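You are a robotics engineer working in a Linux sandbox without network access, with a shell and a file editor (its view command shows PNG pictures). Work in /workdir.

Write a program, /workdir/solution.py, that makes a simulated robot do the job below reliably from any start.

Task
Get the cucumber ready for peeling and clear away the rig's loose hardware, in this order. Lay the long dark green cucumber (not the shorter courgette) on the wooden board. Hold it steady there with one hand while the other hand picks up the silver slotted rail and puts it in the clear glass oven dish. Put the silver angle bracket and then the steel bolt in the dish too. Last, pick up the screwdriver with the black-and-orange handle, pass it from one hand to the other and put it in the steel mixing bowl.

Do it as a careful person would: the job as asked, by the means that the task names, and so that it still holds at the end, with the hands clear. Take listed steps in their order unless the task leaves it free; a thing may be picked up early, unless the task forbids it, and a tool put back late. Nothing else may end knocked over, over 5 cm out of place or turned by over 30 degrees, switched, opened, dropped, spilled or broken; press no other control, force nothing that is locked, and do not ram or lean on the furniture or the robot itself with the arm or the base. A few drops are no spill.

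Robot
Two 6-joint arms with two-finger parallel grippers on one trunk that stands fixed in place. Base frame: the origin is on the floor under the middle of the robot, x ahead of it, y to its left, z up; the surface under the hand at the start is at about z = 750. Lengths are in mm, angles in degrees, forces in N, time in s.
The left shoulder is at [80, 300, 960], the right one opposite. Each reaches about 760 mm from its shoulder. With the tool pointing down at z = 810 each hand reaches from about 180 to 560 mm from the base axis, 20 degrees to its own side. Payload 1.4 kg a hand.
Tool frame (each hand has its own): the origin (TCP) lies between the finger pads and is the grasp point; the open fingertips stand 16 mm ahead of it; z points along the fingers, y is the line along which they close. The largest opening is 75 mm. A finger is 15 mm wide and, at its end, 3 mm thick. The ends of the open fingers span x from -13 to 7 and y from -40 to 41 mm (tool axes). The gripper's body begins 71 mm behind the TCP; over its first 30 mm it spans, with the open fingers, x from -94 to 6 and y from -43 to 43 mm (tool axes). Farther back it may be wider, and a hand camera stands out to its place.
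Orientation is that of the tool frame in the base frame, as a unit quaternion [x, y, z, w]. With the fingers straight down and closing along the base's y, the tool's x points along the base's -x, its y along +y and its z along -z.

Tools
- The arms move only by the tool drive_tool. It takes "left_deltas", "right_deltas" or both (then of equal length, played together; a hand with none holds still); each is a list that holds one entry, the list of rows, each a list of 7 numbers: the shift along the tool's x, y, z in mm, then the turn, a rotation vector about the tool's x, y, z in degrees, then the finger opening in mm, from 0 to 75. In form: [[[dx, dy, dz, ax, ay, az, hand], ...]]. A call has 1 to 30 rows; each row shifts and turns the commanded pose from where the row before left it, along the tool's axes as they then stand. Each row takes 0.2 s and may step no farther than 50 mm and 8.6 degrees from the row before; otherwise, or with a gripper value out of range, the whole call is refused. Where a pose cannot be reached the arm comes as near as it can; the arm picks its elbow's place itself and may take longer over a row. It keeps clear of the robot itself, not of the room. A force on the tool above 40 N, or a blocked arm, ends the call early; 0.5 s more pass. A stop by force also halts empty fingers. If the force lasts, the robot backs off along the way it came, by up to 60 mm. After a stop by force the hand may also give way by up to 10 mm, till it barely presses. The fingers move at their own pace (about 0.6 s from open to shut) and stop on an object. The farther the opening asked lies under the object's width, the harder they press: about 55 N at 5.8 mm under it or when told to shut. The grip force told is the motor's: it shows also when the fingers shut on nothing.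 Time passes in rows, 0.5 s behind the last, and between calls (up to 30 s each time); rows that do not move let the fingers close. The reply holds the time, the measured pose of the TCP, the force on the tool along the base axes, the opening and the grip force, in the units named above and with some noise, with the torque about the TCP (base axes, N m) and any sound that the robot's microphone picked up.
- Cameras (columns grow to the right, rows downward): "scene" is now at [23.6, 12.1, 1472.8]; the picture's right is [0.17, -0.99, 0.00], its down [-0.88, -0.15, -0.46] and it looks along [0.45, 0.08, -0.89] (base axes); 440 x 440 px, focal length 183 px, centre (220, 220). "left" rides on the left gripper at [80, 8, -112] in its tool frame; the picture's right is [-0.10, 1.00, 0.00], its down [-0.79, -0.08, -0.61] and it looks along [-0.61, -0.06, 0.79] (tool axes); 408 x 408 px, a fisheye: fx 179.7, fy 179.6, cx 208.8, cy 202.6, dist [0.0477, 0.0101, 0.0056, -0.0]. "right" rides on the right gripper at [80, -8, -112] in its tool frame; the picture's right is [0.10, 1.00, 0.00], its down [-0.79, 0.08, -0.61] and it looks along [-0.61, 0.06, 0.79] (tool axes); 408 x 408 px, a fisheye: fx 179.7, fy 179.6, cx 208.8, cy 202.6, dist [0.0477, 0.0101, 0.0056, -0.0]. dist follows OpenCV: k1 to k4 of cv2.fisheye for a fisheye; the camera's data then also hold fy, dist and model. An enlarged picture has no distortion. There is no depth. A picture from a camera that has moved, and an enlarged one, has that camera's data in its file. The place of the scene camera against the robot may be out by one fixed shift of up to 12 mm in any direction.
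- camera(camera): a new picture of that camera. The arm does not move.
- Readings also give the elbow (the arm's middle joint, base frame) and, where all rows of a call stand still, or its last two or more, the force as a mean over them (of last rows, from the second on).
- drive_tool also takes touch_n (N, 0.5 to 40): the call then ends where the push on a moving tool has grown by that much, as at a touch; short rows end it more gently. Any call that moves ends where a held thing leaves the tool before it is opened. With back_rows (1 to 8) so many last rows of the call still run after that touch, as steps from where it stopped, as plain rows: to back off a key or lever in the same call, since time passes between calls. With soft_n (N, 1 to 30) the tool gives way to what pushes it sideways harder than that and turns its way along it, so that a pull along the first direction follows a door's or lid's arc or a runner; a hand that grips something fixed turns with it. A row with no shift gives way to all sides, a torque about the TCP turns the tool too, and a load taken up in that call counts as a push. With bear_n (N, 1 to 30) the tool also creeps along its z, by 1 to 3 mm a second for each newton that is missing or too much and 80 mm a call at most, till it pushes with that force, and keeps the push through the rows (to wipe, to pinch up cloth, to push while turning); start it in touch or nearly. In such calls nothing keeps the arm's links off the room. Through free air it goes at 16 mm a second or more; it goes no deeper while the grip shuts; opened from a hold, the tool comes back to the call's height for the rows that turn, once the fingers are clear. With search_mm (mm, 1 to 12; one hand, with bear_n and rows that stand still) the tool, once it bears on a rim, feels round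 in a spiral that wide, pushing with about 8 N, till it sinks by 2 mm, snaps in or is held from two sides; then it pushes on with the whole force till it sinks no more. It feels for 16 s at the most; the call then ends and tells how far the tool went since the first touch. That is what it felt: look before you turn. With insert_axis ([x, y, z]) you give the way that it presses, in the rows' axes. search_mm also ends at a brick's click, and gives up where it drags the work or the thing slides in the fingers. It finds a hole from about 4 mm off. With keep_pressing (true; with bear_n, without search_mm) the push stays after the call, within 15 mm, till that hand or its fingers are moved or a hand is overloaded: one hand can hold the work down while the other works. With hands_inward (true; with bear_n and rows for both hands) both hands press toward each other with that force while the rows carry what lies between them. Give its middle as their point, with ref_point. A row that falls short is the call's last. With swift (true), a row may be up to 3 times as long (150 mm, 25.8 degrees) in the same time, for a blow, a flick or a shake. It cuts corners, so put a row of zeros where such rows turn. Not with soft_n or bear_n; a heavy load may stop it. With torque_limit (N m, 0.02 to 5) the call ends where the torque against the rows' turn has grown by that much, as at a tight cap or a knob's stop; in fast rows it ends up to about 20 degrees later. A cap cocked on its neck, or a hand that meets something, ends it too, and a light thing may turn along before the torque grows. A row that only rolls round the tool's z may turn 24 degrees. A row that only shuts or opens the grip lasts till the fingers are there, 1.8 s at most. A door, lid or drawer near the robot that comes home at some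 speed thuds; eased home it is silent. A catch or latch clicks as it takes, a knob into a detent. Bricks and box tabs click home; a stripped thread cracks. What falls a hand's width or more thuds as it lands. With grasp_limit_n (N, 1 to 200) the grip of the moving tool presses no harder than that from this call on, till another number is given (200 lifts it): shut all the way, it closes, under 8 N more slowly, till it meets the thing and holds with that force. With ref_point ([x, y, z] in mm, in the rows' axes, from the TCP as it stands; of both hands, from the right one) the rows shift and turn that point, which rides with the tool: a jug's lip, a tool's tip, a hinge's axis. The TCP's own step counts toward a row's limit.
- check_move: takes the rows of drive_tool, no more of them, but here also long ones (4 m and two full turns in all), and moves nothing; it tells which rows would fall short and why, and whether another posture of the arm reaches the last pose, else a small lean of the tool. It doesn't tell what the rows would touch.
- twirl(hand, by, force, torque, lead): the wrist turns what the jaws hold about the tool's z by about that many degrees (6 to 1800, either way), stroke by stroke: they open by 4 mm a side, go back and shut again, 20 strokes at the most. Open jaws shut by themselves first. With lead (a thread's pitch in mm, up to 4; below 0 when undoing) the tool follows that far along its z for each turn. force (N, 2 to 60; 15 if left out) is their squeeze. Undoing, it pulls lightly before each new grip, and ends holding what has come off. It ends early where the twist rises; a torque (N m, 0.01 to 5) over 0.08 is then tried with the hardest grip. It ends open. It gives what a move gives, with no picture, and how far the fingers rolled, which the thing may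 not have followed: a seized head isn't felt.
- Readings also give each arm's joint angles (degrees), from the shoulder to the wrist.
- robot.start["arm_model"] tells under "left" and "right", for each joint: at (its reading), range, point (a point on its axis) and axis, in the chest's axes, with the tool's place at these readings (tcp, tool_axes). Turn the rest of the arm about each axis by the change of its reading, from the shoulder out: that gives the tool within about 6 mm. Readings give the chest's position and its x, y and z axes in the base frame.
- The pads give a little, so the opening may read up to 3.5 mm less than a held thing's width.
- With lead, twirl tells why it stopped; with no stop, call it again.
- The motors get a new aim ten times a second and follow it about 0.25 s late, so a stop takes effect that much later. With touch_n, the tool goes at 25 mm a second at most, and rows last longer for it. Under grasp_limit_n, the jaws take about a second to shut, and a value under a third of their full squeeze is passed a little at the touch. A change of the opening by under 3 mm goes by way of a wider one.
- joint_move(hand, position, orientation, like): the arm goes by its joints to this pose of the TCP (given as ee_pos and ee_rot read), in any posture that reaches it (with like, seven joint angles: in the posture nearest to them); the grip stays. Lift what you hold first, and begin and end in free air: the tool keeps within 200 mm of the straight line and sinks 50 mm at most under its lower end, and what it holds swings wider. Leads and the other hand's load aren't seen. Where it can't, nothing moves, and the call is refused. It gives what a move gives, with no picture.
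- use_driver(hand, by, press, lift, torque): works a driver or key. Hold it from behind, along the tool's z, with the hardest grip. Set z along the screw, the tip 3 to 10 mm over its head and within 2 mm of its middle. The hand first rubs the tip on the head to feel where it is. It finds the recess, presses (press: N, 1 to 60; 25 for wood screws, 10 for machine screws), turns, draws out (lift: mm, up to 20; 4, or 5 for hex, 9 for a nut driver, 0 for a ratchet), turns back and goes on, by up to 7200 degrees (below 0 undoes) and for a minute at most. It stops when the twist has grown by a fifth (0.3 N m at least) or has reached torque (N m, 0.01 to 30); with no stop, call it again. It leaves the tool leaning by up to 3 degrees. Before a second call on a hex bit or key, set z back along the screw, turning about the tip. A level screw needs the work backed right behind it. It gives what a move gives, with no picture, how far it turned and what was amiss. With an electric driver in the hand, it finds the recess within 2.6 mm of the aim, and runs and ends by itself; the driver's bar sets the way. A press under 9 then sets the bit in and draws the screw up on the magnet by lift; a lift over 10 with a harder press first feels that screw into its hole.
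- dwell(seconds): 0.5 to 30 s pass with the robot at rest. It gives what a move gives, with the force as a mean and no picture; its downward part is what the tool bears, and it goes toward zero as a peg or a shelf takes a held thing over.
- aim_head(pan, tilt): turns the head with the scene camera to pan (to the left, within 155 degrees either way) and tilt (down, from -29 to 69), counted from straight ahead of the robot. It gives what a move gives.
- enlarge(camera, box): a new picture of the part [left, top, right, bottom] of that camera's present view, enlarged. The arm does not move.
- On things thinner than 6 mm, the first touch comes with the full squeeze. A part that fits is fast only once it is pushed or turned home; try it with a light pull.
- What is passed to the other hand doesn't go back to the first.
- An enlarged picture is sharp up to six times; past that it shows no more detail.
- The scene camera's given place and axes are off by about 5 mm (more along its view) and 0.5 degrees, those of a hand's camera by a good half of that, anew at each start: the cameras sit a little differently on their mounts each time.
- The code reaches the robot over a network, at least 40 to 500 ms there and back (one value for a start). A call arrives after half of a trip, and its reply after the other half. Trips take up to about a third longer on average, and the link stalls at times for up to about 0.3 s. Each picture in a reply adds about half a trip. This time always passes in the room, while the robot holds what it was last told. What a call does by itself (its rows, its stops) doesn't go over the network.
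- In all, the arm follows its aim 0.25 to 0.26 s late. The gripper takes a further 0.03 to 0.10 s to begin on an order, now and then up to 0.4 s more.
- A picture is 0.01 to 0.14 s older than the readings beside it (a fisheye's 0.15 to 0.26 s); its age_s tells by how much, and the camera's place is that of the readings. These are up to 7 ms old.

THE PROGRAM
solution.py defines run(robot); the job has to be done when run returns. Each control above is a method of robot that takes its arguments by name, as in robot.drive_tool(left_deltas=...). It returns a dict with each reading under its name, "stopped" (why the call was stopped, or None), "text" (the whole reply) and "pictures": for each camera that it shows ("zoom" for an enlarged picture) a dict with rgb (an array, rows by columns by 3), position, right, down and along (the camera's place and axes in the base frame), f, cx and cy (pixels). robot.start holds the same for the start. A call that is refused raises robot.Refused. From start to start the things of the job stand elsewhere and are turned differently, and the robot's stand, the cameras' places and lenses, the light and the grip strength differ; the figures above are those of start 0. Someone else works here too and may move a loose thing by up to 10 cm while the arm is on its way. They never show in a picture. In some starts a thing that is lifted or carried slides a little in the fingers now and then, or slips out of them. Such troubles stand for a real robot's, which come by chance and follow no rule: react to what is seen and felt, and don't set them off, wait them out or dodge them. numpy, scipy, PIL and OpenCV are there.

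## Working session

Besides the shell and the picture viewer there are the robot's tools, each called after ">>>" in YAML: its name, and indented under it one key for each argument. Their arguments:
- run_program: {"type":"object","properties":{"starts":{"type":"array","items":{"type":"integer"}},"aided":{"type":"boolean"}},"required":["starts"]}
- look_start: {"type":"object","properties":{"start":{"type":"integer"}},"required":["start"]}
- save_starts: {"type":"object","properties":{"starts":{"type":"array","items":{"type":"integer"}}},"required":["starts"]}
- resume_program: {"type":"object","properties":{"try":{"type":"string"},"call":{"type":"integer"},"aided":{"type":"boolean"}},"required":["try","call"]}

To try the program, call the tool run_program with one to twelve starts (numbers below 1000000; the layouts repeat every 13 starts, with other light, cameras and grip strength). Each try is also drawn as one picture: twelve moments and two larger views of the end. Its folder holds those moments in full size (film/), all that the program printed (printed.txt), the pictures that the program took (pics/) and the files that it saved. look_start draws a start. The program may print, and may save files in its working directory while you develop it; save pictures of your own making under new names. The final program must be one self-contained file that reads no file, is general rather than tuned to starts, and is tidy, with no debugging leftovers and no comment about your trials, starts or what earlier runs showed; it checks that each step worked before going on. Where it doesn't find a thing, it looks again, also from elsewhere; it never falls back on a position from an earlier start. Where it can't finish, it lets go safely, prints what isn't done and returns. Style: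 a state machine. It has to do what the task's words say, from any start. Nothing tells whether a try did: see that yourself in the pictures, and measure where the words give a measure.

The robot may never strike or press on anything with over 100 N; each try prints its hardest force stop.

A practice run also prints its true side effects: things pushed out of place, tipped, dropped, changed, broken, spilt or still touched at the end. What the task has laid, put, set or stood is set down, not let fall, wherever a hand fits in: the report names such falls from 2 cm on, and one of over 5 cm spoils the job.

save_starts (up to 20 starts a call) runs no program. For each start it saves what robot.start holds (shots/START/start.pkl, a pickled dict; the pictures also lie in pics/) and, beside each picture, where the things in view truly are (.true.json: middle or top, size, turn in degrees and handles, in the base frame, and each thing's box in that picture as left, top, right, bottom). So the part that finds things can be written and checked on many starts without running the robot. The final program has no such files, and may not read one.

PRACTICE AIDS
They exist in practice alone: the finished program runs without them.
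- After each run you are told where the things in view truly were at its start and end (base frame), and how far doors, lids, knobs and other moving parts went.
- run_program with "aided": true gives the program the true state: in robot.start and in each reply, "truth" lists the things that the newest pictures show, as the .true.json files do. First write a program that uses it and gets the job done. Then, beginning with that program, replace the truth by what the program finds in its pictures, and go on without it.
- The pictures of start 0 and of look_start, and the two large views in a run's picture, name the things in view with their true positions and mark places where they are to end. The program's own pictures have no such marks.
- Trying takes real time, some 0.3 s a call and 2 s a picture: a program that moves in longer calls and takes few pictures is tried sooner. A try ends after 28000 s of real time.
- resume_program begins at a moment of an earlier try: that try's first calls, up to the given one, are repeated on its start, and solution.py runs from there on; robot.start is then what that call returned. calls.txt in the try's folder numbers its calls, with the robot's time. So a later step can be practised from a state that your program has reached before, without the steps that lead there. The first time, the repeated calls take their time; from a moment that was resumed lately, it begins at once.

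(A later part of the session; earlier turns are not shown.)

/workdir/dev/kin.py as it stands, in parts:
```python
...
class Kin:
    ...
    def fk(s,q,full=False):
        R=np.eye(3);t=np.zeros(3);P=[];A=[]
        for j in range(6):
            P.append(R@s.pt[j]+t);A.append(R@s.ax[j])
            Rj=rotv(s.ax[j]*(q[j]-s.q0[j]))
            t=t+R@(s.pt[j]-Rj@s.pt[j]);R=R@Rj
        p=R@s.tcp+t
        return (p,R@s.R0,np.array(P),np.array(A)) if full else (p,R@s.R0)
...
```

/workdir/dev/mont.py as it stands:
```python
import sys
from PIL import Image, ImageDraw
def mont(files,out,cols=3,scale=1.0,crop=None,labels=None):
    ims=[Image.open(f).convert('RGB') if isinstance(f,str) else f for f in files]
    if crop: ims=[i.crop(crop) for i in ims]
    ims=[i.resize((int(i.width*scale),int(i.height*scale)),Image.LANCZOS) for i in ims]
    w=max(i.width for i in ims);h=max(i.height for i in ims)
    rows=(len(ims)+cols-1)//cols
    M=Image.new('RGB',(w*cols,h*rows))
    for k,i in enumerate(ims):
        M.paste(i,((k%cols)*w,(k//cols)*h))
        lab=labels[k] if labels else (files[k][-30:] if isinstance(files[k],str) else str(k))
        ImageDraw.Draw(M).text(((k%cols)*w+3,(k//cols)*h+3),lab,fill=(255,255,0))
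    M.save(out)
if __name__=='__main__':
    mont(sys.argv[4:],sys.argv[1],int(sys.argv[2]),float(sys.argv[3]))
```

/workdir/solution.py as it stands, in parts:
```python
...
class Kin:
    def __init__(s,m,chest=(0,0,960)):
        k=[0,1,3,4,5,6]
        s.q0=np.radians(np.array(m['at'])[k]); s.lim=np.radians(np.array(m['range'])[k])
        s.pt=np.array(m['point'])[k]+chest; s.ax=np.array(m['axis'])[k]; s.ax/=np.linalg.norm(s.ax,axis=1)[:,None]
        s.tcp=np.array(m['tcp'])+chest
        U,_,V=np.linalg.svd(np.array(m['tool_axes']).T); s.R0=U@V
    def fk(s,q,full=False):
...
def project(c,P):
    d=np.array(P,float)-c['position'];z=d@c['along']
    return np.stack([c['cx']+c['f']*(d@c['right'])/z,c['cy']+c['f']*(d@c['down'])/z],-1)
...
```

```bash
cd /workdir; cat > dev/a2.py <<'E'
import sys,pickle,time; sys.path.insert(0,'dev')
from kin import *
np.set_printoptions(precision=1,suppress=True,linewidth=200)
def skew(v): return np.array([[0,-v[2],v[1]],[v[2],0,-v[0]],[-v[1],v[0],0]])
for run in sys.argv[1:]:
    D=pickle.load(open(run+'/data.pkl','rb'));E=pickle.load(open(run+'/err.pkl','rb'))
    for n in ('right','left'):
      K=Kin(D['start']['arm_model'][n])
      for model in ('dq+shift+cam','shift+cam+brot+trot','all'):
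        A=[];b=[];W=[];fk=[]
        for (m,q,tp,tR,x,info) in E:
            if m!=n or min(info['n'])<50: continue
            p,R,P,ax=K.fk(np.radians(q),True);fk.append(np.linalg.norm(p-tp))
            J=np.vstack([np.cross(ax,p-P).T,ax.T])*np.pi/180
            S=np.vstack([np.eye(3),np.zeros((3,3))]);C=np.vstack([R,np.zeros((3,3))])
            B=np.vstack([-skew(p-P[0]),np.eye(3)])*np.pi/180;T=np.vstack([np.zeros((3,3)),R])*np.pi/180
            cols={'dq+shift+cam':[J/.3,S*10,C*3,T*.3],'shift+cam+brot+trot':[S*10,C*3,B*3,T*3],'all':[J/.3,S*10,C*3,T*.3,B*2]}[model]
            A.append(np.hstack(cols));b.append(x);W.append(np.r_[1/np.hypot(info['sd'][:3],.7),np.full(3,1/np.radians(.25))])
        A=np.vstack(A);b=np.concatenate(b);W=np.concatenate(W)
        th=np.linalg.solve((A*W[:,None]).T@(A*W[:,None])+np.eye(A.shape[1]),(A*W[:,None]).T@(b*W))
        r=(b-A@th).reshape(-1,6);r[:,3:]*=57.3
        print(run[-6:],n[0],model,'rms',np.sqrt((r**2).mean(0)).round(1),'max',abs(r).max(0), 'dq',th[:6]/.3,'shift',th[6:9]*10,'cam',th[9:12]*3) if model[0]!='s' else 0
      print('  fk err',max(fk))
E
python3 dev/a2.py runs/003_start0 runs/003_start1 runs/003_start5
```

```text
start0 r dq+shift+cam rms [0.7 0.9 0.5 0.2 0.2 0.2] max [1.4 1.5 1.8 0.3 0.4 0.3] dq [ 0.4 -0.4  0.5 -0.7  1.5  3.4] shift [12.1 -1.  -3.6] cam [ 0.3  0.2 -5.8]
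start0 r all rms [0.6 0.9 0.5 0.1 0.2 0.2] max [1.3 1.6 1.6 0.2 0.4 0.2] dq [ 0.3  1.2  0.2 -0.7  1.3  3.3] shift [11.8 -0.9 -3. ] cam [ 0.2  0.2 -5.4]
  fk err 0.6351087345179786
start0 l dq+shift+cam rms [0.4 1.1 0.3 0.3 0.1 0.1] max [0.7 2.4 0.6 0.6 0.3 0.2] dq [ 0.5  0.3 -0.  -1.1  2.8 -0.3] shift [ 8.2 -5.8  0.1] cam [-0.7 -4.1 -0.8]
start0 l all rms [0.4 0.8 0.3 0.1 0.1 0.1] max [0.9 1.4 0.5 0.4 0.2 0.2] dq [ 0.5  1.3  0.1 -0.8  2.8 -0.2] shift [ 9.6 -4.8 -1. ] cam [-1.2 -4.   0. ]
  fk err 0.7551004520368875
start1 r dq+shift+cam rms [0.6 0.8 0.5 0.1 0.3 0.2] max [1.3 1.5 1.4 0.2 0.8 0.3] dq [ 0.1 -0.2  0.6 -3.7  0.2  0.9] shift [-14.3  -4.5  -2.6] cam [-1.2 -0.  -0.7]
start1 r all rms [0.6 0.8 0.5 0.1 0.3 0.2] max [1.2 1.5 1.4 0.2 0.9 0.3] dq [ 0.   0.7  0.4 -3.7  0.1  0.9] shift [-14.5  -4.4  -2.3] cam [-1.2 -0.1 -0.5]
  fk err 0.7237104032228814
start1 l dq+shift+cam rms [0.6 1.6 0.7 0.3 0.2 0.1] max [1.  4.  1.5 0.6 0.4 0.2] dq [-0.3  0.3  0.2 -5.4  0.7  6.9] shift [-23.1  -1.9   2.5] cam [-1.   2.6 -3.3]
start1 l all rms [0.3 1.  0.3 0.1 0.1 0.1] max [0.4 2.3 0.7 0.1 0.2 0.2] dq [ 0.   0.8  0.6 -5.1  0.3  7.3] shift [-20.    0.4   1.5] cam [-1.8  3.2 -1.5]
  fk err 0.5264912811769945
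start5 r dq+shift+cam rms [0.6 0.8 0.8 0.2 0.2 0.2] max [1.9 1.7 1.8 0.4 0.5 0.3] dq [ 0.1  0.1 -0.1  1.2  0.9 -2.2] shift [ 0.9 -3.3 -4.8] cam [-0.   0.1 -3.7]
start5 r all rms [0.6 0.8 0.8 0.1 0.2 0.1] max [1.9 1.5 1.7 0.4 0.5 0.3] dq [ 0.   1.2 -0.4  1.2  0.6 -2.2] shift [ 0.5 -3.4 -4.2] cam [-0.1  0.1 -3.3]
  fk err 0.6876931113345655
start5 l dq+shift+cam rms [0.5 1.3 0.6 0.3 0.1 0.1] max [1.2 3.  1.4 0.5 0.2 0.2] dq [ 0.   0.2  0.2  0.2  0.8 -0.7] shift [-1.5 -6.9 -2.8] cam [-3.1  1.2 -1.3]
start5 l all rms [0.4 0.9 0.3 0.1 0.1 0.1] max [0.9 1.6 0.6 0.2 0.1 0.2] dq [ 0.1  1.   0.3  0.5  0.4 -0.5] shift [ 0.2 -5.7 -3.7] cam [-3.8  1.3  0.4]
  fk err 0.5165696732304847
```

```bash
cd /workdir
cat > dev/p1_geometry.py <<'E'
import itertools

import cv2
import numpy as np
from scipy.spatial.transform import Rotation

TABLE = 750.0           # height of the table top
PITCH = 100.0           # spacing of the lines ruled on the table
UP = np.array([0.0, 0.0, 1.0])
FINGERS_DOWN = np.diag([-1.0, 1.0, -1.0])
OPEN = 75.0


# ---------------------------------------------------------------- geometry

def rotation(vector):
    """Rotation matrix of a rotation vector in radians."""
    return cv2.Rodrigues(np.asarray(vector, float))[0]


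def turn(axis, degrees):
    return rotation(np.radians(degrees) * np.asarray(axis, float))


def rotvec(matrix):
    return Rotation.from_matrix(matrix).as_rotvec()


def unit(vector):
    return np.asarray(vector, float) / (np.linalg.norm(vector) + 1e-12)


def heading(degrees):
    return np.array([np.cos(np.radians(degrees)), np.sin(np.radians(degrees)), 0.0])


def bearing(vector):
    return float(np.degrees(np.arctan2(vector[1], vector[0])))


class Pose:
    """A place p and axes R (as columns)."""

    def __init__(self, p=(0, 0, 0), R=None):
        self.p = np.array(p, float)
        self.R = np.eye(3) if R is None else np.array(R, float)

    def __matmul__(self, other):
        return Pose(self.p + self.R @ other.p, self.R @ other.R)

    def inverse(self):
        return Pose(-self.R.T @ self.p, self.R.T)

    def to_world(self, points):
        return np.asarray(points, float) @ self.R.T + self.p

    def to_local(self, points):
        return (np.asarray(points, float) - self.p) @ self.R

    def shifted(self, vector):
        return Pose(self.p + vector, self.R)

    def backed(self, distance):
        """This tool pose, drawn back along its fingers."""
        return self.shifted(-distance * self.R[:, 2])

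    def nudged(self, step):
        """This pose after a shift and a turn about its own origin, both in base axes."""
        return Pose(self.p + step[:3], rotation(step[3:]) @ self.R)

    def step_to(self, other):
        return np.r_[other.p - self.p, rotvec(other.R @ self.R.T)]


def upright(x, y, z, yaw):
    return Pose([x, y, z], turn(UP, yaw))


def pointing(p, yaw=0.0, lean=0.0, toward=0.0):
    """Tool pose with the fingers down, turned by yaw, then leaning toward a bearing."""
    return Pose(p, turn(heading(toward - 90), lean) @ turn(UP, yaw) @ FINGERS_DOWN)


# ---------------------------------------------------------------- cameras

class View:
    """One picture with its lens, and the pose it was truly taken from."""

    def __init__(self, picture):
        self.rgb = picture["rgb"].astype(np.float32)
        u, _, v = np.linalg.svd(np.array([picture[k] for k in ("right", "down", "along")], float).T)
        self.pose = Pose(picture["position"], u @ v)
        self.focal = np.array([picture["f"], picture.get("fy", picture["f"])], float)
        self.centre = np.array([picture["cx"], picture["cy"]], float) - 0.5
        self.fisheye = picture["dist"] if picture.get("model") == "fisheye" else None
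        self.size = self.rgb.shape[0]
        self.hidden = np.zeros(self.rgb.shape[:2], np.uint8)

    def project(self, points):
        local = self.pose.to_local(points)
        if self.fisheye is None:
            return self.centre + self.focal * local[..., :2] / np.maximum(local[..., 2:], 1.0)
        radius = np.hypot(local[..., 0], local[..., 1]) + 1e-9
        angle = np.arctan2(radius, local[..., 2])
        bent = angle * np.polyval([*self.fisheye[::-1], 1.0], angle ** 2)
        return self.centre + self.focal * local[..., :2] * (bent / radius)[..., None]

    def rays(self, pixels):
        """Directions in the base frame through these pixels."""
        flat = (np.asarray(pixels, float) - self.centre) / self.focal
        if self.fisheye is None:
            return np.concatenate([flat, np.ones_like(flat[..., :1])], -1) @ self.pose.R.T
        bent = np.linalg.norm(flat, axis=-1, keepdims=True) + 1e-9
        angle = bent
        for _ in range(6):
            angle = bent / np.polyval([*self.fisheye[::-1], 1.0], angle ** 2)
        return np.concatenate([flat / bent * np.sin(angle), np.cos(angle)], -1) @ self.pose.R.T

    def on_level(self, pixels, height):
        rays = self.rays(pixels)
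        return self.pose.p + rays * (height - self.pose.p[2]) / np.minimum(rays[..., 2:], -1e-3)

    def sample(self, image, points):
        """Values of a picture-sized array where a grid of points shows, and which are in sight."""
        pixels = self.project(points).astype(np.float32)
        columns, rows = np.ascontiguousarray(pixels[..., 0]), np.ascontiguousarray(pixels[..., 1])
        inside = (pixels.min(-1) > 1) & (pixels.max(-1) < self.size - 2)
        inside &= cv2.remap(self.hidden, columns, rows, cv2.INTER_NEAREST) == 0
        return cv2.remap(image, columns, rows, cv2.INTER_LINEAR), inside


def level_grid(centre, half, step, height):
    offsets = np.arange(-half, half + step / 2, step)
    x, y = np.meshgrid(centre[0] + offsets, centre[1] + offsets, indexing="ij")
    return np.stack([x, y, np.full_like(x, height)], -1)


def chroma(rgb):
    """Redness (log R/G) and yellowness (log G/B): colour apart from brightness."""
    logs = np.log(rgb + 4.0)
    return logs[..., 0] - logs[..., 1], logs[..., 1] - logs[..., 2]


def table_coloured(red, yellow):
    return (yellow > 0.65) & (red > 0.15) & (red < 0.7)


# ---------------------------------------------------------------- the table's grid as a gauge

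def grid_marks(view, centre, half, step=1.5):
    """Points on the table's lines: rays in camera axes, the base axis each line fixes, weights."""
    points = level_grid(centre, half, step, TABLE)
    image, usable = view.sample(view.rgb, points)
    away = points - view.pose.p
    usable &= (away ** 2).sum(-1) / abs(away[0, 0, 2]) / view.focal[0] < 4.5
    red, yellow = chroma(cv2.GaussianBlur(image, (0, 0), 1.5))
    table = usable & table_coloured(red, yellow)
    if table.sum() < 500:
        return np.zeros((0, 3)), np.zeros(0, int), np.zeros(0)
    table = usable & (abs(red - np.median(red[table]) - 0.02) < 0.11) \
        & (yellow > 0.72 * np.median(yellow[table]))
    table = cv2.erode(table.astype(np.uint8), np.ones((5, 5))).astype(np.float32)
    light = np.log(image[..., 1] + 0.5 * image[..., 0] + 4)
    found = []
    for axis in (0, 1):
        shade, mask, places = [np.ascontiguousarray(a if axis else a.swapaxes(0, 1))
                               for a in (light, table, points)]
        shade = cv2.GaussianBlur(shade, (0, 1), 1.0)
        mask = mask * np.roll(mask, 4, 1) * np.roll(mask, -4, 1)
        cover = cv2.blur(mask, (1, 13))
        flanks = [cv2.blur((np.roll(shade, k, 1) - shade) * mask, (1, 13)) / (cover + 1e-6)
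                  for k in (4, -4)]
        depth = (flanks[0] + flanks[1]) / 2
        peak = (cover > 0.75) & (np.minimum(*flanks) > 0.018) & (depth < 0.2)
        peak &= depth >= cv2.dilate(depth * (cover > 0.75), np.ones((1, 15)))
        peak[np.arange(len(peak)) % 4 > 0] = False
        before, at, after = np.roll(depth, 1, 1)[peak], depth[peak], np.roll(depth, -1, 1)[peak]
        marks = places[peak]
        marks[:, axis] += step * np.clip(
            0.5 * (before - after) / np.minimum(before - 2 * at + after, -1e-6), -0.5, 0.5)
        found.append((view.pose.to_local(marks), np.full(len(at), axis), np.minimum(at / 0.06, 1)))
    return [np.concatenate(part) for part in zip(*found)]


def fit_grid(marks, frame, mount, phase, spread, step=np.zeros(6),
             scales=(20, 14, 9, 6, 4, 2.5, 1.5, 1.5)):
    """The step of a frame that carries a camera (at mount) which puts the marks on the grid.

    Returns the step, its covariance, and which marks agree with it."""
    rays, axis, weight = marks
    index = np.arange(len(axis))
    prior = np.linalg.inv(spread)
    for scale in np.repeat(scales, 3):
        moved = frame.nudged(step)
        camera = moved @ mount
        way = rays @ camera.R.T
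        way = way / -np.minimum(way[:, 2:], -1e-3)
        hits = camera.p + way * (camera.p[2] - TABLE)
        miss = (hits[index, axis] - phase[axis] + PITCH / 2) % PITCH - PITCH / 2
        slope = np.c_[np.eye(2)[axis], way[index, axis]]
        jacobian = np.c_[slope, np.cross(hits - moved.p, slope)]
        slant = np.linalg.norm(way, axis=1)
        width = scale * slant / 1.2
        trust = weight / (1 + (miss / width) ** 2) ** 2 / width ** 2 / 3
        information = jacobian.T @ (jacobian * trust[:, None]) + prior
        step = step - np.linalg.solve(information, jacobian.T @ (trust * miss) + prior @ step)
    return step, np.linalg.inv(information), abs(miss) < 1.6 * slant


def spread_of(mm, degrees):
    return np.diag(np.r_[np.full(3, mm), np.full(3, np.radians(degrees))] ** 2)


# ---------------------------------------------------------------- arm kinematics

class Kinematics:
    """The six joints of an arm, with room for the errors that its motors' readings hide.

    errors holds six joint offsets, then a shift and a turn of the whole arm about the
    place where its tool stood at the start."""

    JOINTS = [0, 1, 3, 4, 5, 6]

    def __init__(self, model, chest):
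        self.home = np.radians(model["at"])[self.JOINTS]
        self.limits = np.radians(model["range"])[self.JOINTS]
        self.points = np.array(model["point"])[self.JOINTS] + chest
        self.axes = np.array([unit(model["axis"][j]) for j in self.JOINTS])
        u, _, v = np.linalg.svd(np.array(model["tool_axes"]).T)
        self.tool = Pose(np.array(model["tcp"]) + chest, u @ v)
        self.set_errors(np.zeros(12))

    def set_errors(self, errors):
        self.errors = errors
        spin = rotation(errors[9:])
        bent = self.chain(self.home + errors[:6])[0]
        self.stand = Pose(self.tool.p + errors[6:9] - spin @ bent.p, spin)

    def chain(self, joints):
        """Tool pose, joint places and joint axes, as the motors would have them."""
        spin, shift, places, axes = np.eye(3), np.zeros(3), [], []
        for point, axis, angle in zip(self.points, self.axes, joints - self.home):
            places.append(spin @ point + shift)
            axes.append(spin @ axis)
            spin = spin @ rotation(axis * angle)
            shift = places[-1] - spin @ point
        return Pose(shift, spin) @ self.tool, np.array(places), np.array(axes)

    def as_read(self, joints):
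        return self.chain(joints)[0]

    def true(self, joints):
        return self.stand @ self.chain(joints + self.errors[:6])[0]

    def solve(self, pose, joints):
        """Joint readings that truly bring the tool to the pose, or None."""
        goal = self.stand.inverse() @ pose
        joints = np.array(joints, float)
        for _ in range(25):
            tool, places, axes = self.chain(joints + self.errors[:6])
            miss = np.r_[goal.p - tool.p, 200 * cv2.Rodrigues(goal.R @ tool.R.T)[0].ravel()]
            if abs(miss).max() < 0.1:
                return joints
            jacobian = np.vstack([np.cross(axes, tool.p - places).T, 200 * axes.T])
            change = np.linalg.solve(jacobian.T @ jacobian + 25 * np.eye(6), jacobian.T @ miss)
            ahead = np.clip(joints + change * min(1, 0.6 / abs(change).max()), *self.limits.T)
            if abs(ahead - joints).max() < 1e-5:
                break
            joints = ahead
        return None

    def margin(self, joints):
        """Degrees left to the nearest joint's end."""
        return np.degrees(min((joints - self.limits[:, 0]).min(), (self.limits[:, 1] - joints).min()))

    def sensitivity(self, joints):
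        """How the true tool pose changes with each of the errors."""
        errors, before = self.errors, self.true(joints)
        columns = []
        for change in np.eye(12) * 1e-4:
            self.set_errors(errors + change)
            columns.append(before.step_to(self.true(joints)) / 1e-4)
        self.set_errors(errors)
        return np.array(columns).T
E
cat > dev/base2.py <<'E'
import pickle
LOG=open('log.txt','w')
np.set_printoptions(precision=1,suppress=True,linewidth=200)
def log(*a): print(*a,file=LOG,flush=True)
class Head:
    def __init__(s,robot):
        s.robot=robot;robot.aim_head(pan=0,tilt=60)
        s.whole=View(robot.camera(camera='scene')['pictures']['scene']);s.fix=Pose();s.phase=None
    def zoom(s,point,half):
        v=s.whole;u=v.project(np.array(point,float));h=v.focal[0]*half/v.pose.to_local(point)[2]
        l,t=np.clip(u-h,0,v.size-2*h).astype(int).tolist();n=int(2*h)
        pic=s.robot.enlarge(camera='scene',box=[l,t,l+n,t+n])['pictures']['zoom']
        v=View(pic);v.pose=s.fix@v.pose;v.pic=pic;return v
    def calibrate(s,points):
        vs=[s.zoom(p,190) for p in points]
        marks=[np.concatenate(x) for x in zip(*[grid_marks(v,p,260) for v,p in zip(vs,points)])]
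        pose=vs[0].pose;Q=pose.to_world(marks[0])
        phase=np.array([np.angle((marks[2]*np.exp(2j*np.pi*Q[:,a]/PITCH))[marks[1]==a].sum())*PITCH/2/np.pi for a in (0,1)])
        step,cov,good=fit_grid(marks,pose,Pose(),phase,spread_of(30,2))
        s.phase=phase-step[:2];step[:2]=0;s.fix=pose.nudged(step)@pose.inverse()
        for v in vs:v.pose=s.fix@v.pose
        log('scene',step[2],np.degrees(step[3:]),s.phase,good.mean())
        return vs
class Arm:
    def __init__(s,robot,name,head):
        s.robot=robot;s.n=name;s.head=head;st=robot.start
        s.k=Kinematics(st['arm_model'][name],st['chest position']);s.read(st);s.cmd=Pose(s.raw.p,s.raw.R);s.w=75.
        s.cov=np.diag(np.r_[np.radians([.6,.6,.6,4,4,4]),12,12,8,np.radians([.8,.8,.8])]**2)
        s.mount=s.raw.inverse()@View(st['pictures'][name]).pose;s.aim=s.q.copy()
    def read(s,r):
        s.last=r;s.raw=Pose(r[s.n+'_ee_pos'],Rotation.from_quat(r[s.n+'_ee_rot']).as_matrix())
        s.q=np.radians(r[s.n+'_joint angles'])[Kinematics.JOINTS]
    @property
    def pose(s): return s.raw.nudged(s.k.as_read(s.q).step_to(s.k.true(s.q)))
    def send(s,poses,**kw):
        rows=[]
        for p in poses:
            d=s.cmd.inverse()@p;rows.append([*map(float,d.p),*map(float,np.degrees(rotvec(d.R))),float(s.w)]);s.cmd=p
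        for i in range(0,len(rows),30):
            r=s.robot.drive_tool(**{s.n+'_deltas':[rows[i:i+30]]},**kw)
        s.read(r);return r
    def go(s,pose,**kw):
        q=s.k.solve(pose,s.aim)
        if q is None: q=s.k.solve(pose,s.k.home)
        if q is None: log('unreachable',pose.p);return
        n=1
        while True:
            ps=[s.cmd]+[s.k.as_read(s.aim+(q-s.aim)*t) for t in np.arange(1,n+1)/n]
            st=np.array([a.step_to(b) for a,b in zip(ps,ps[1:])])
            if np.linalg.norm(st[:,:3],axis=1).max()<35 and np.linalg.norm(st[:,3:],axis=1).max()<.13:break
            n+=1
        s.aim=q;r=s.send(ps[1:]+[ps[-1]],**kw);e=pose.step_to(s.pose)
        log(s.n,'go',pose.p,np.degrees(q).round(),'err',e[:3],np.degrees(e[3:]),r['stopped'],r[s.n+'_force'],r['clock']);return r
    def look(s):
        pic=s.robot.camera(camera=s.n)['pictures'][s.n];v=View(pic);v.pic=pic
        s.cov=s.cov+np.diag(np.r_[np.zeros(6),.7,.7,.7,np.radians([.1,.1,.1])]**2)
        H=s.k.sensitivity(s.q);pose=s.pose;S=H@s.cov@H.T;step=np.zeros(6)
        for sc in ((20,14,9,6,4,2.5,1.5,1.5),(4,2.5,1.5,1.5)):
            v.pose=pose.nudged(step)@s.mount
            marks=grid_marks(v,v.pose.p+.4*(pose.p-v.pose.p),330)
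            step,cov,good=fit_grid(marks,pose,s.mount,s.head.phase,spread_of(12,4),step,sc)
        n=min((good&(marks[1]==a)).sum() for a in (0,1))
        if n>35 and good.mean()>.5:
            G=s.cov@H.T@np.linalg.inv(S+cov+spread_of(.3,.08))
            s.k.set_errors(s.k.errors+G@step);s.cov=s.cov-G@H@s.cov
        log(s.n,'look',step[:3],np.degrees(step[3:]),n,good.mean().round(2))
        v.pose=s.pose@s.mount;v.tool=s.pose;v.width=s.last[s.n+'_width'];return v
    def zoom(s,box):
        pic=s.robot.enlarge(camera=s.n,box=box)['pictures']['zoom'];v=View(pic);v.pic=pic;v.pose=s.pose@s.mount;v.tool=s.pose;v.width=s.last[s.n+'_width'];return v
def pack(v): return dict(pic=v.pic,p=v.pose.p,R=v.pose.R,tool=(v.tool.p,v.tool.R) if hasattr(v,'tool') else None,width=getattr(v,'width',None))
E
cat > dev/x2.py <<'E'
def run(robot):
    H=Head(robot);L=Arm(robot,'left',H);R=Arm(robot,'right',H);D={'hull':[],'tips':[],'misc':[]}
    R.go(pointing([230,-450,950]))
    H.calibrate([[x,y,750] for x in (330,640) for y in (-300,0)])
    for p in [pointing([330,-250,900]),pointing([330,-220,880],70),pointing([400,-200,900],-60,30,20),pointing([400,-100,950],0,50,90)]:
        R.go(p);D['misc'].append(pack(R.look()));D['tips'].append(pack(R.zoom([140,130,280,270])))
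    L.go(pointing([190,330,950]))
    for w in (75,20):
        R.w=w
        for roll in (-100,-75,-50,-25,0,25,50,75,100):
            p=pointing([400,20,1000],45,85,60)
            R.go(p@Pose(R=turn(UP,roll)));R.look()
            v=H.zoom(R.pose.to_world([-10,0,-90]),170);v.tool=R.pose;v.width=w;D['hull'].append(pack(v))
    R.w=75
    R.go(pointing([330,-250,900]));R.look()
    R.w=0;R.go(pointing([290,-250,800]));R.look();D['tips'].append(pack(R.zoom([140,130,280,270])))
    def rel(d,n=1,still=0,**kw):
        ps=[R.cmd.shifted(np.array(d,float)*(i+1)/n) for i in range(n)];ps+=[ps[-1]]*still
        r=R.send(ps,**kw);log('rel',d,kw,'true',R.pose.p,'raw-cmd',R.raw.p-R.cmd.p,'F',r['right_force'],r.get('right_mean force'),r['stopped'],r['clock']);return r
    for d in [[0,0,-2]]*3+[[0,0,3]]*5+[[0,2,0]]*4+[[0,-2,0]]*4+[[2,0,0]]*4+[[-2,0,0]]*4: rel(d)
    rel([0,0,-20],2)
    for i in range(12): rel([0,0,-3],1,3)
    D['misc'].append(pack(R.look()))
    rel([0,0,40],2,2)
    for t in (3,6):
        r=rel([0,0,-60],12,touch_n=t);log(r['text']);rel([0,0,0],1,2);R.cmd=Pose(R.raw.p,R.raw.R);rel([0,0,0],1,2);rel([0,0,35],2,2)
    pickle.dump(D,open('data.pkl','wb'))
E
cat dev/p1_geometry.py dev/base2.py dev/x2.py > solution.py
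```

```text
(no output)
```

>>> run_program:
  starts: [5]

```text
start 5: the program ran to its end; ended at 142 s after 126 calls; force stops 0; side effects: none; picture: runs/004_start5/film.png
truly, at the start (base frame, mm): cucumber middle [338.0, 263.0, 774.0], turned 41.0 degrees; board top [470.0, -30.0, 772.0], turned 180.0 degrees; slotted rail middle [481.0, -272.0, 760.0], turned 90.0 degrees; oven dish middle [664.0, -361.0, 780.0], turned 88.0 degrees; angle bracket middle [500.0, -321.0, 770.0], turned 82.0 degrees; bolt middle [422.0, -216.0, 759.0], turned -15.0 degrees; cross screwdriver middle [450.0, -380.0, 765.0], turned -180.0 degrees; steel mixing bowl middle [710.0, 150.0, 800.0], turned 90.0 degrees; bottle gourd middle [382.0, -552.0, 794.0], turned 151.0 degrees; sizing gauge middle [350.0, 580.0, 868.0], turned 90.0 degrees; wooden board middle [470.0, -30.0, 761.0], turned 180.0 degrees; gauge plunger middle [350.0, 580.0, 1057.0], slid to -0.0 (shut 0.0, open 123.0); produce tray middle [740.0, 385.0, 759.0], turned -179.0 degrees; courgette middle [750.0, 345.0, 776.0], turned 178.0 degrees; aubergine middle [740.0, 425.0, 794.0], turned -177.0 degrees
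truly, at the end (base frame, mm): cucumber middle [338.0, 263.0, 774.0], turned 41.0 degrees; board top [470.0, -30.0, 772.0], turned 180.0 degrees; slotted rail middle [481.0, -272.0, 760.0], turned 90.0 degrees; oven dish middle [664.0, -361.0, 780.0], turned 88.0 degrees; angle bracket middle [500.0, -321.0, 770.0], turned 82.0 degrees; bolt middle [422.0, -216.0, 759.0], turned -15.0 degrees; cross screwdriver middle [450.0, -380.0, 765.0], turned -180.0 degrees; steel mixing bowl middle [710.0, 150.0, 800.0], turned 90.0 degrees; wooden board middle [470.0, -30.0, 761.0], turned 180.0 degrees; sizing gauge middle [350.0, 580.0, 868.0], turned 90.0 degrees; bottle gourd middle [382.0, -552.0, 794.0], turned 151.0 degrees
truly, parts that move: gauge plunger slides from 0 (shut) to 123 (open) mm: -0 at the start, -0 to -0 on the way, -0 at the end
solution.py:350: RuntimeWarning: Mean of empty slice.
  log(s.n,'look',step[:3],np.degrees(step[3:]),n,good.mean().round(2))
  ret = ret.dtype.type(ret / rcount)
```

```bash
cd /workdir; grep -v -E '^(left_|chest|head|right_j|right_el|right j)' runs/004_start5/log.txt | cut -c1-170 | awk 'NR<=12 || NR>=47'; python3 - <<'E'
import sys,pickle; sys.path.insert(0,'dev')
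from mont import mont
from PIL import Image
D=pickle.load(open('runs/004_start5/data.pkl','rb'))
ims=[Image.fromarray(h['pic']['rgb']) for h in D['hull']]
mont([ims[i] for i in (0,2,4,6,8,9,11,13,15,17)]+[Image.fromarray(D['tips'][i]['pic']['rgb']) for i in (0,4)],'view/a.png',4,.9)
E
```

```text
right go [ 230. -450.  950.] [-35.  -2. 113.  69.  90. -35.] err [ 1.2 -2.1 -1.4] [-0.3  0.3  0.2] None [3.1, -1.9, 1.5] 4.1
scene -2.4297635504571575 [0.3 0.1 0.4] [-53.7  45.1] 0.9304911955514366
right go [ 330. -250.  900.] [  9.  13. 109.  58.  90.   9.] err [-4.2 -0.7 -0.5] [-0.1  0.2  0.6] None [-4.6, -1.3, -0.8] 7.9
right look [-2.8 -7.3 -0.3] [-1.   0.6  2.1] 164 0.95
right go [ 330. -220.  880.] [ 23.  13. 114.  53.  89. -44.] err [2.2 0.  4. ] [ 0.  -0.4 -0.5] None [-0.1, -0.1, 2.5] 11.7
right look [ 1.5  0.5 -0.3] [-0.1  0.1 -0.2] 119 0.9
right go [ 400. -200.  900.] [  7.   0. 129.  20.  82.  71.] err [-0.9 -1.7 -2.6] [-0.5  0.7  0.2] None [2.6, 0.8, 0.3] 17.2
right look [-3.5  1.3 -0.8] [-0.1  0.4  0.5] 90 0.93
right go [ 400. -100.  950.] [11. 25. 94. 47. 40. 19.] err [-1.2 -2.3 -0.2] [-0.6 -0.2 -0.5] None [-4.5, -0.5, 0.0] 20.9
right look [-0.2 -2.4  0.3] [-0.1 -0.2 -0.2] 63 0.91
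left go [190. 330. 950.] [-10. -21. 129.  73.  90. -10.] err [ 3.5  2.  -1.3] [ 0.3 -0.1  0.1] None [2.4, -1.3, 2.4] 24.0
right go [ 400.   20. 1000.] [ 43.   9. 145. -60.  71. -84.] err [ 0.6 -0.3 -4.4] [-0.2  0.8  0.2] None [0.9, -0.2, 1.4] 30.0
right look [ 1.  -0.4  0.3] [-0.1  0.1 -0.2] 70 0.95
right go [ 330. -250.  900.] [  9.  13. 108.  58.  89.  11.] err [-2.   0.5 -3.7] [ 0.2  1.  -0. ] None [3.6, 1.6, -1.7] 82.2
right look [2.  0.4 1. ] [ 0.4 -0.4  0.1] 157 0.96
right go [ 290. -250.  800.] [ 10.  16. 131.  32.  89.  13.] err [ 5.5 -0.7  3.2] [ 0.4 -0.6  0.1] None [-1.4, -1.2, 2.3] 84.4
right look [ 1.3 -1.6  0.5] [ 0.2 -0.1 -0.2] 107 0.94
rel [0, 0, -2] {} true [ 296.1 -251.8  800.7] raw-cmd [ 5.  -0.8  2.3] F [-0.6, -0.4, 1.9] None None 86.1
rel [0, 0, -2] {} true [ 294.1 -250.9  798.8] raw-cmd [3.  0.1 2.4] F [-1.6, -2.6, 2.7] None None 87.0
rel [0, 0, -2] {} true [ 293.8 -251.   797. ] raw-cmd [ 2.7 -0.   2.6] F [-2.3, -0.5, 2.7] None None 88.0
rel [0, 0, 3] {} true [ 292.7 -251.2  797.1] raw-cmd [ 1.6 -0.2 -0.3] F [-0.8, -0.8, -0.5] None None 88.9
rel [0, 0, 3] {} true [ 289.8 -251.3  797.7] raw-cmd [-1.3 -0.3 -2.8] F [1.8, -0.5, -1.7] None None 89.8
rel [0, 0, 3] {} true [ 287.9 -251.2  799.4] raw-cmd [-3.2 -0.2 -4.1] F [0.4, 0.3, -1.8] None None 90.7
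rel [0, 0, 3] {} true [ 288.2 -251.4  802.4] raw-cmd [-2.9 -0.4 -4.1] F [0.9, -0.6, -2.3] None None 91.6
rel [0, 0, 3] {} true [ 288.7 -251.   805.3] raw-cmd [-2.4 -0.1 -4.2] F [3.8, -1.2, -2.4] None None 92.5
rel [0, 2, 0] {} true [ 287.6 -250.   805.5] raw-cmd [-3.6 -1.1 -4. ] F [0.0, -0.9, -2.5] None None 93.4
rel [0, 2, 0] {} true [ 287.9 -247.6  805.6] raw-cmd [-3.3 -0.7 -3.9] F [-0.4, -1.7, -0.2] None None 94.5
rel [0, 2, 0] {} true [ 287.4 -245.6  806.6] raw-cmd [-3.8 -0.6 -2.8] F [0.5, -0.6, -1.9] None None 95.5
rel [0, 2, 0] {} true [ 288.  -244.2  806.4] raw-cmd [-3.2 -1.2 -3. ] F [-1.6, -1.1, -1.0] None None 96.4
rel [0, -2, 0] {} true [ 288.2 -244.8  806.8] raw-cmd [-3.   0.2 -2.6] F [0.2, 0.1, -0.8] None None 97.3
rel [0, -2, 0] {} true [ 288.6 -245.5  806.8] raw-cmd [-2.6  1.5 -2.6] F [0.0, 0.6, -1.4] None None 98.3
rel [0, -2, 0] {} true [ 289.1 -247.9  806.9] raw-cmd [-2.1  1.  -2.5] F [0.5, 1.5, -1.1] None None 99.4
rel [0, -2, 0] {} true [ 289.3 -249.4  806.8] raw-cmd [-1.9  1.5 -2.6] F [-0.6, 0.6, -0.8] None None 100.3
rel [2, 0, 0] {} true [ 289.5 -249.3  806.8] raw-cmd [-3.7  1.6 -2.6] F [-0.8, 1.2, -1.4] None None 101.2
rel [2, 0, 0] {} true [ 293.3 -248.9  808.3] raw-cmd [-1.9  2.  -1.1] F [-3.0, 0.7, -0.2] None None 102.2
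rel [2, 0, 0] {} true [ 295.5 -249.3  809. ] raw-cmd [-1.7  1.6 -0.4] F [-4.4, 0.9, 0.3] None None 103.3
rel [2, 0, 0] {} true [ 297.5 -249.2  809.2] raw-cmd [-1.7  1.7 -0.2] F [-4.2, -0.7, 1.1] None None 104.2
rel [-2, 0, 0] {} true [ 297.3 -248.4  809.3] raw-cmd [ 0.1  2.5 -0.1] F [1.6, 0.8, -0.6] None None 105.1
rel [-2, 0, 0] {} true [ 296.7 -249.   808.7] raw-cmd [ 1.5  1.9 -0.7] F [1.7, 1.1, -0.3] None None 106.0
rel [-2, 0, 0] {} true [ 293.3 -249.8  807.4] raw-cmd [ 0.1  1.1 -2. ] F [3.0, 0.4, -1.5] None None 107.1
rel [-2, 0, 0] {} true [ 291.8 -249.9  807.3] raw-cmd [ 0.6  1.  -2.1] F [2.9, 1.6, -1.0] None None 108.0
rel [0, 0, -20] {} true [ 294.2 -249.2  790.9] raw-cmd [3.1 1.9 1.5] F [1.3, 0.2, 1.2] None None 109.2
rel [0, 0, -3] {} true [ 293.8 -249.9  788.1] raw-cmd [2.7 1.2 1.7] F [0.3, 0.1, 0.1] [-0.74, 0.13, 1.92] None 110.7
rel [0, 0, -3] {} true [ 294.7 -249.5  785.1] raw-cmd [3.6 1.7 1.7] F [0.4, 0.2, 2.3] [0.12, 0.13, 2.19] None 112.2
rel [0, 0, -3] {} true [ 294.4 -249.5  781.9] raw-cmd [3.3 1.7 1.5] F [0.3, -0.7, 1.8] [-0.04, 0.16, 2.19] None 113.8
rel [0, 0, -3] {} true [ 294.4 -249.1  778.7] raw-cmd [3.3 2.2 1.3] F [0.6, -0.4, 1.5] [-0.76, -0.14, 2.45] None 115.3
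rel [0, 0, -3] {} true [ 293.6 -249.8  776.2] raw-cmd [2.5 1.5 1.8] F [0.4, -0.4, 1.5] [0.2, 0.27, 1.8] None 116.8
rel [0, 0, -3] {} true [ 294.3 -249.5  773.2] raw-cmd [3.3 1.8 1.8] F [0.5, -0.3, 1.2] [0.02, 0.04, 2.02] None 118.3
rel [0, 0, -3] {} true [ 293.5 -250.   770.3] raw-cmd [2.5 1.4 1.9] F [-0.3, 0.9, 1.8] [-0.26, 0.23, 1.79] None 119.8
rel [0, 0, -3] {} true [ 294.2 -249.9  767.1] raw-cmd [3.2 1.5 1.7] F [1.0, 0.8, 1.6] [-0.18, 0.0, 2.18] None 121.3
rel [0, 0, -3] {} true [ 294.1 -249.4  765.4] raw-cmd [3.1 2.  3. ] F [-1.0, 0.7, 3.5] [-0.44, -0.33, 3.91] None 122.8
rel [0, 0, -3] {} true [ 294.2 -249.8  765.2] raw-cmd [3.2 1.6 5.8] F [-0.6, 0.8, 4.9] [-1.35, 0.17, 6.08] None 124.3
rel [0, 0, -3] {} true [ 294.2 -249.7  764.9] raw-cmd [3.2 1.7 8.5] F [-2.4, 0.4, 10.4] [-3.05, -0.14, 10.17] None 125.8
rel [0, 0, -3] {} true [ 294.5 -249.9  764.6] raw-cmd [ 3.5  1.5 11.2] F [-3.1, 0.7, 12.9] [-2.94, -0.11, 12.66] None 127.3
right look [0.4 0.9 0.8] [ 0.1 -0.2  0.1] 68 0.9
rel [0, 0, 40] {} true [ 288.  -249.8  791.2] raw-cmd [-3.4  0.7 -2.8] F [-0.2, 0.5, -2.0] [-0.29, 0.18, -2.61] None 129.3
rel [0, 0, -60] {'touch_n': 3} true [ 290.6 -249.4  788.9] raw-cmd [-0.8  1.1 54.9] F [-0.1, -0.2, -1.4] None stopped in row 3 (right hand): the force on the tool changed
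clock: 130.6
right_ee_pos: [292.8, -242.3, 788.7]
right_ee_rot: [0.019, 1.0, 0.013, 0.004]
right_force: [-0.1, -0.2, -1.4]
right_torque: [0.07, 0.05, -0.02]
right_width: 0.0
right_grasp_force: 39.8
stopped in row 3 (right hand): the force on the tool changed by as much as was asked; the commanded pose now lies on the row's line, as far along as the tool got
rel [0, 0, 0] {} true [ 290.7 -249.8  788.8] raw-cmd [-0.7  0.7 54.8] F [0.1, 0.3, -1.1] [-0.5, 0.0, -0.69] None 131.9
rel [0, 0, 0] {} true [ 290.8 -249.8  788.9] raw-cmd [0.1 0.  0.1] F [-0.9, 0.0, -0.5] [-0.35, -0.15, -0.5] None 133.2
rel [0, 0, 35] {} true [ 288.3 -249.8  821.8] raw-cmd [-2.5 -0.4 -2. ] F [0.3, 1.1, -2.2] [0.1, 0.06, -2.89] None 134.7
rel [0, 0, -60] {'touch_n': 6} true [ 294.5 -248.9  767.1] raw-cmd [3.8 1.2 3.4] F [-2.2, -0.8, 1.7] None None 137.8
clock: 137.8
right_ee_pos: [296.7, -241.5, 767.0]
right_ee_rot: [0.02, 1.0, 0.015, 0.01]
right_force: [-2.2, -0.8, 1.7]
right_torque: [0.0, 0.04, 0.02]
right_width: 0.0
right_grasp_force: 39.8
rel [0, 0, 0] {} true [ 294.5 -248.8  766.7] raw-cmd [3.9 1.3 3. ] F [0.9, -0.1, 2.6] [-0.15, -0.22, 2.07] None 139.1
rel [0, 0, 0] {} true [ 294.4 -248.8  766.6] raw-cmd [-0.1  0.  -0.1] F [-0.5, -0.1, 1.7] [-0.71, 0.14, 1.99] None 140.4
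rel [0, 0, 35] {} true [ 289.5 -249.9  797.3] raw-cmd [-5.1 -1.5 -4.5] F [0.3, -0.7, -1.8] [-0.23, 0.22, -2.34] None 141.9
```

View /workdir/view/a.png

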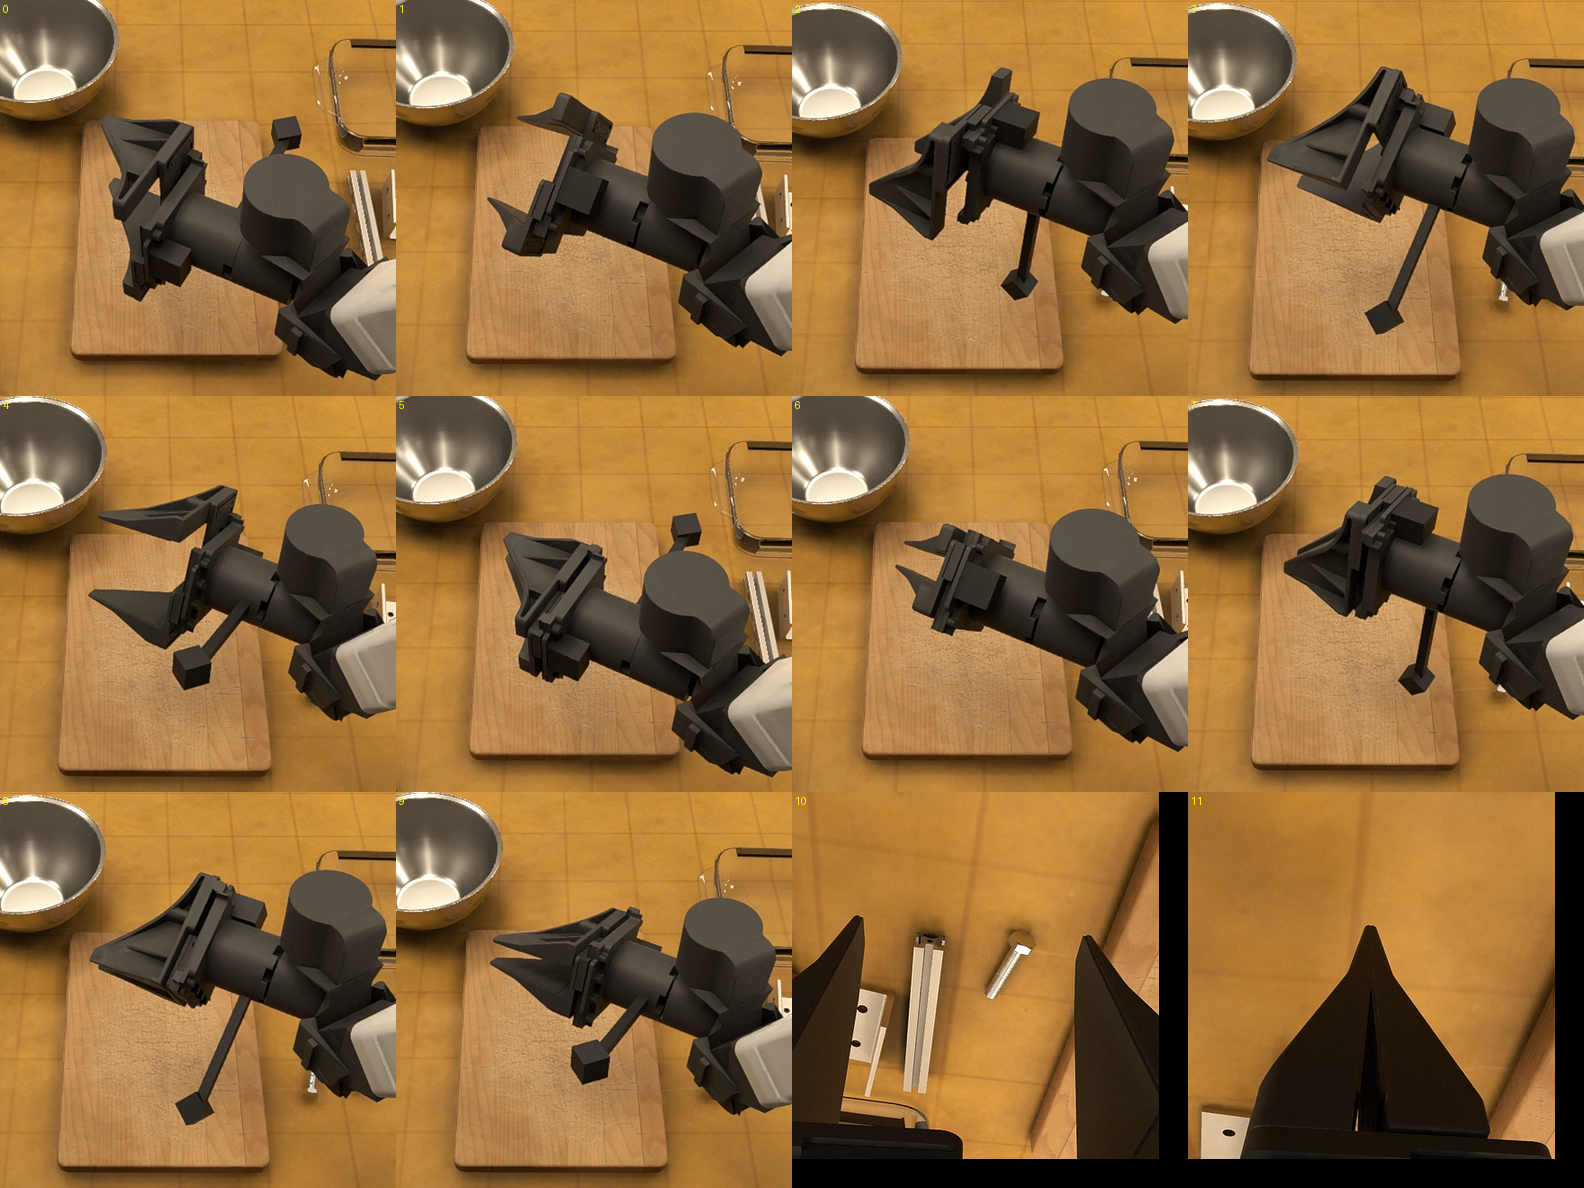

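```bash
cd /workdir; cat > dev/a3.py <<'E'
import sys,pickle; sys.path.insert(0,'dev')
from p1_geometry import *
from PIL import Image,ImageDraw
def unpack(h):
    v=View(h['pic']);v.pose=Pose(h['p'],h['R']);v.tool=Pose(*h['tool']) if h.get('tool') else None;v.width=h.get('width');return v
if __name__=='__main__':
  D=pickle.load(open('runs/004_start5/data.pkl','rb'))
  xs=np.arange(-120,110,2.);ys=np.arange(-100,100,2.);zs=np.arange(-200,30,2.)
  P=np.stack(np.meshgrid(xs,ys,zs,indexing='ij'),-1)
  out=[]
  for w in (75,20):
    miss=np.zeros(P.shape[:3],int)
    for h in D['hull']:
        if h['width']!=w: continue
        v=unpack(h);r,y=chroma(v.rgb);dark=((y<.45)&(r<.3)).astype(np.uint8)
        uv=np.round(v.project(v.tool.to_world(P))).astype(int).clip(0,439)
        miss+=dark[uv[...,1],uv[...,0]]==0
    occ=miss<=1
    for z in (14,8,0,-10,-20,-30,-40,-50,-60,-70,-80,-90,-100,-110,-120,-140):
        s=occ[:,:,np.argmin(abs(zs-z))]&(xs<40)[:,None]
        t=''
        for sg in (1,-1):
            i,j=np.nonzero(s&(sg*ys>0)[None])
            if len(i):t+=f' x[{xs[i].min():.0f},{xs[i].max():.0f}] y[{ys[j].min():.0f},{ys[j].max():.0f}]'
        print(w,z,t)
    pad=lambda a:np.pad(a,((0,120-a.shape[0]),(0,120-a.shape[1])))
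    row=[pad(occ.sum(1).T),pad(occ.sum(0).T)]+[pad(occ[:,:,np.argmin(abs(zs-z))]*30) for z in (-20,-50,-66,-86)]
    out.append(np.hstack(row))
  im=np.clip(np.vstack(out)*6+(np.vstack(out)>0)*70,0,255).astype(np.uint8)
  Image.fromarray(im).resize((1440,480),Image.NEAREST).save('view/a.png')
E
python3 dev/a3.py
```

```text
75 14  x[-8,4] y[36,42] x[-6,0] y[-42,-34]
75 8  x[-14,4] y[36,46] x[-10,2] y[-44,-32]
75 0  x[-20,6] y[32,48] x[-20,6] y[-46,-26]
75 -10  x[-30,26] y[4,52] x[-30,38] y[-50,-2]
75 -20  x[-40,36] y[2,58] x[-40,38] y[-68,-2]
75 -30  x[-56,38] y[2,68] x[-60,38] y[-70,-2]
75 -40  x[-76,38] y[2,92] x[-64,38] y[-68,-2]
75 -50  x[-92,38] y[2,92] x[-88,38] y[-74,-2]
75 -60  x[-98,38] y[2,98] x[-104,38] y[-64,-2]
75 -70  x[-100,38] y[2,98] x[-106,38] y[-60,-2]
75 -80  x[-98,38] y[2,98] x[-102,20] y[-56,-2]
75 -90  x[-96,38] y[2,98] x[-100,14] y[-54,-2]
75 -100  x[-96,38] y[2,98] x[-98,32] y[-66,-2]
75 -110  x[-80,38] y[2,98] x[-74,36] y[-50,-2]
75 -120  x[-74,38] y[2,96] x[-74,38] y[-44,-2]
75 -140  x[-120,30] y[2,76] x[-120,-20] y[-76,-2]
20 14  x[-2,0] y[10,10] x[-2,6] y[-14,-10]
20 8  x[-12,2] y[6,16] x[-12,6] y[-18,-2]
20 0  x[-20,4] y[2,20] x[-20,6] y[-22,-2]
20 -10  x[-28,32] y[2,38] x[-34,10] y[-26,-2]
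20 -20  x[-38,38] y[2,40] x[-44,34] y[-38,-2]
20 -30  x[-54,38] y[2,58] x[-56,38] y[-40,-2]
20 -40  x[-76,38] y[2,76] x[-72,38] y[-50,-2]
20 -50  x[-92,38] y[2,86] x[-88,36] y[-50,-2]
20 -60  x[-98,38] y[2,98] x[-102,38] y[-54,-2]
20 -70  x[-102,38] y[2,98] x[-104,38] y[-50,-2]
20 -80  x[-96,38] y[2,98] x[-100,24] y[-44,-2]
20 -90  x[-96,38] y[2,98] x[-100,12] y[-48,-2]
20 -100  x[-98,38] y[2,98] x[-96,36] y[-38,-2]
20 -110  x[-82,38] y[2,98] x[-72,38] y[-50,-2]
20 -120  x[-74,38] y[2,88] x[-74,38] y[-50,-2]
20 -140  x[-120,38] y[2,64] x[-120,-20] y[-76,-2]
```

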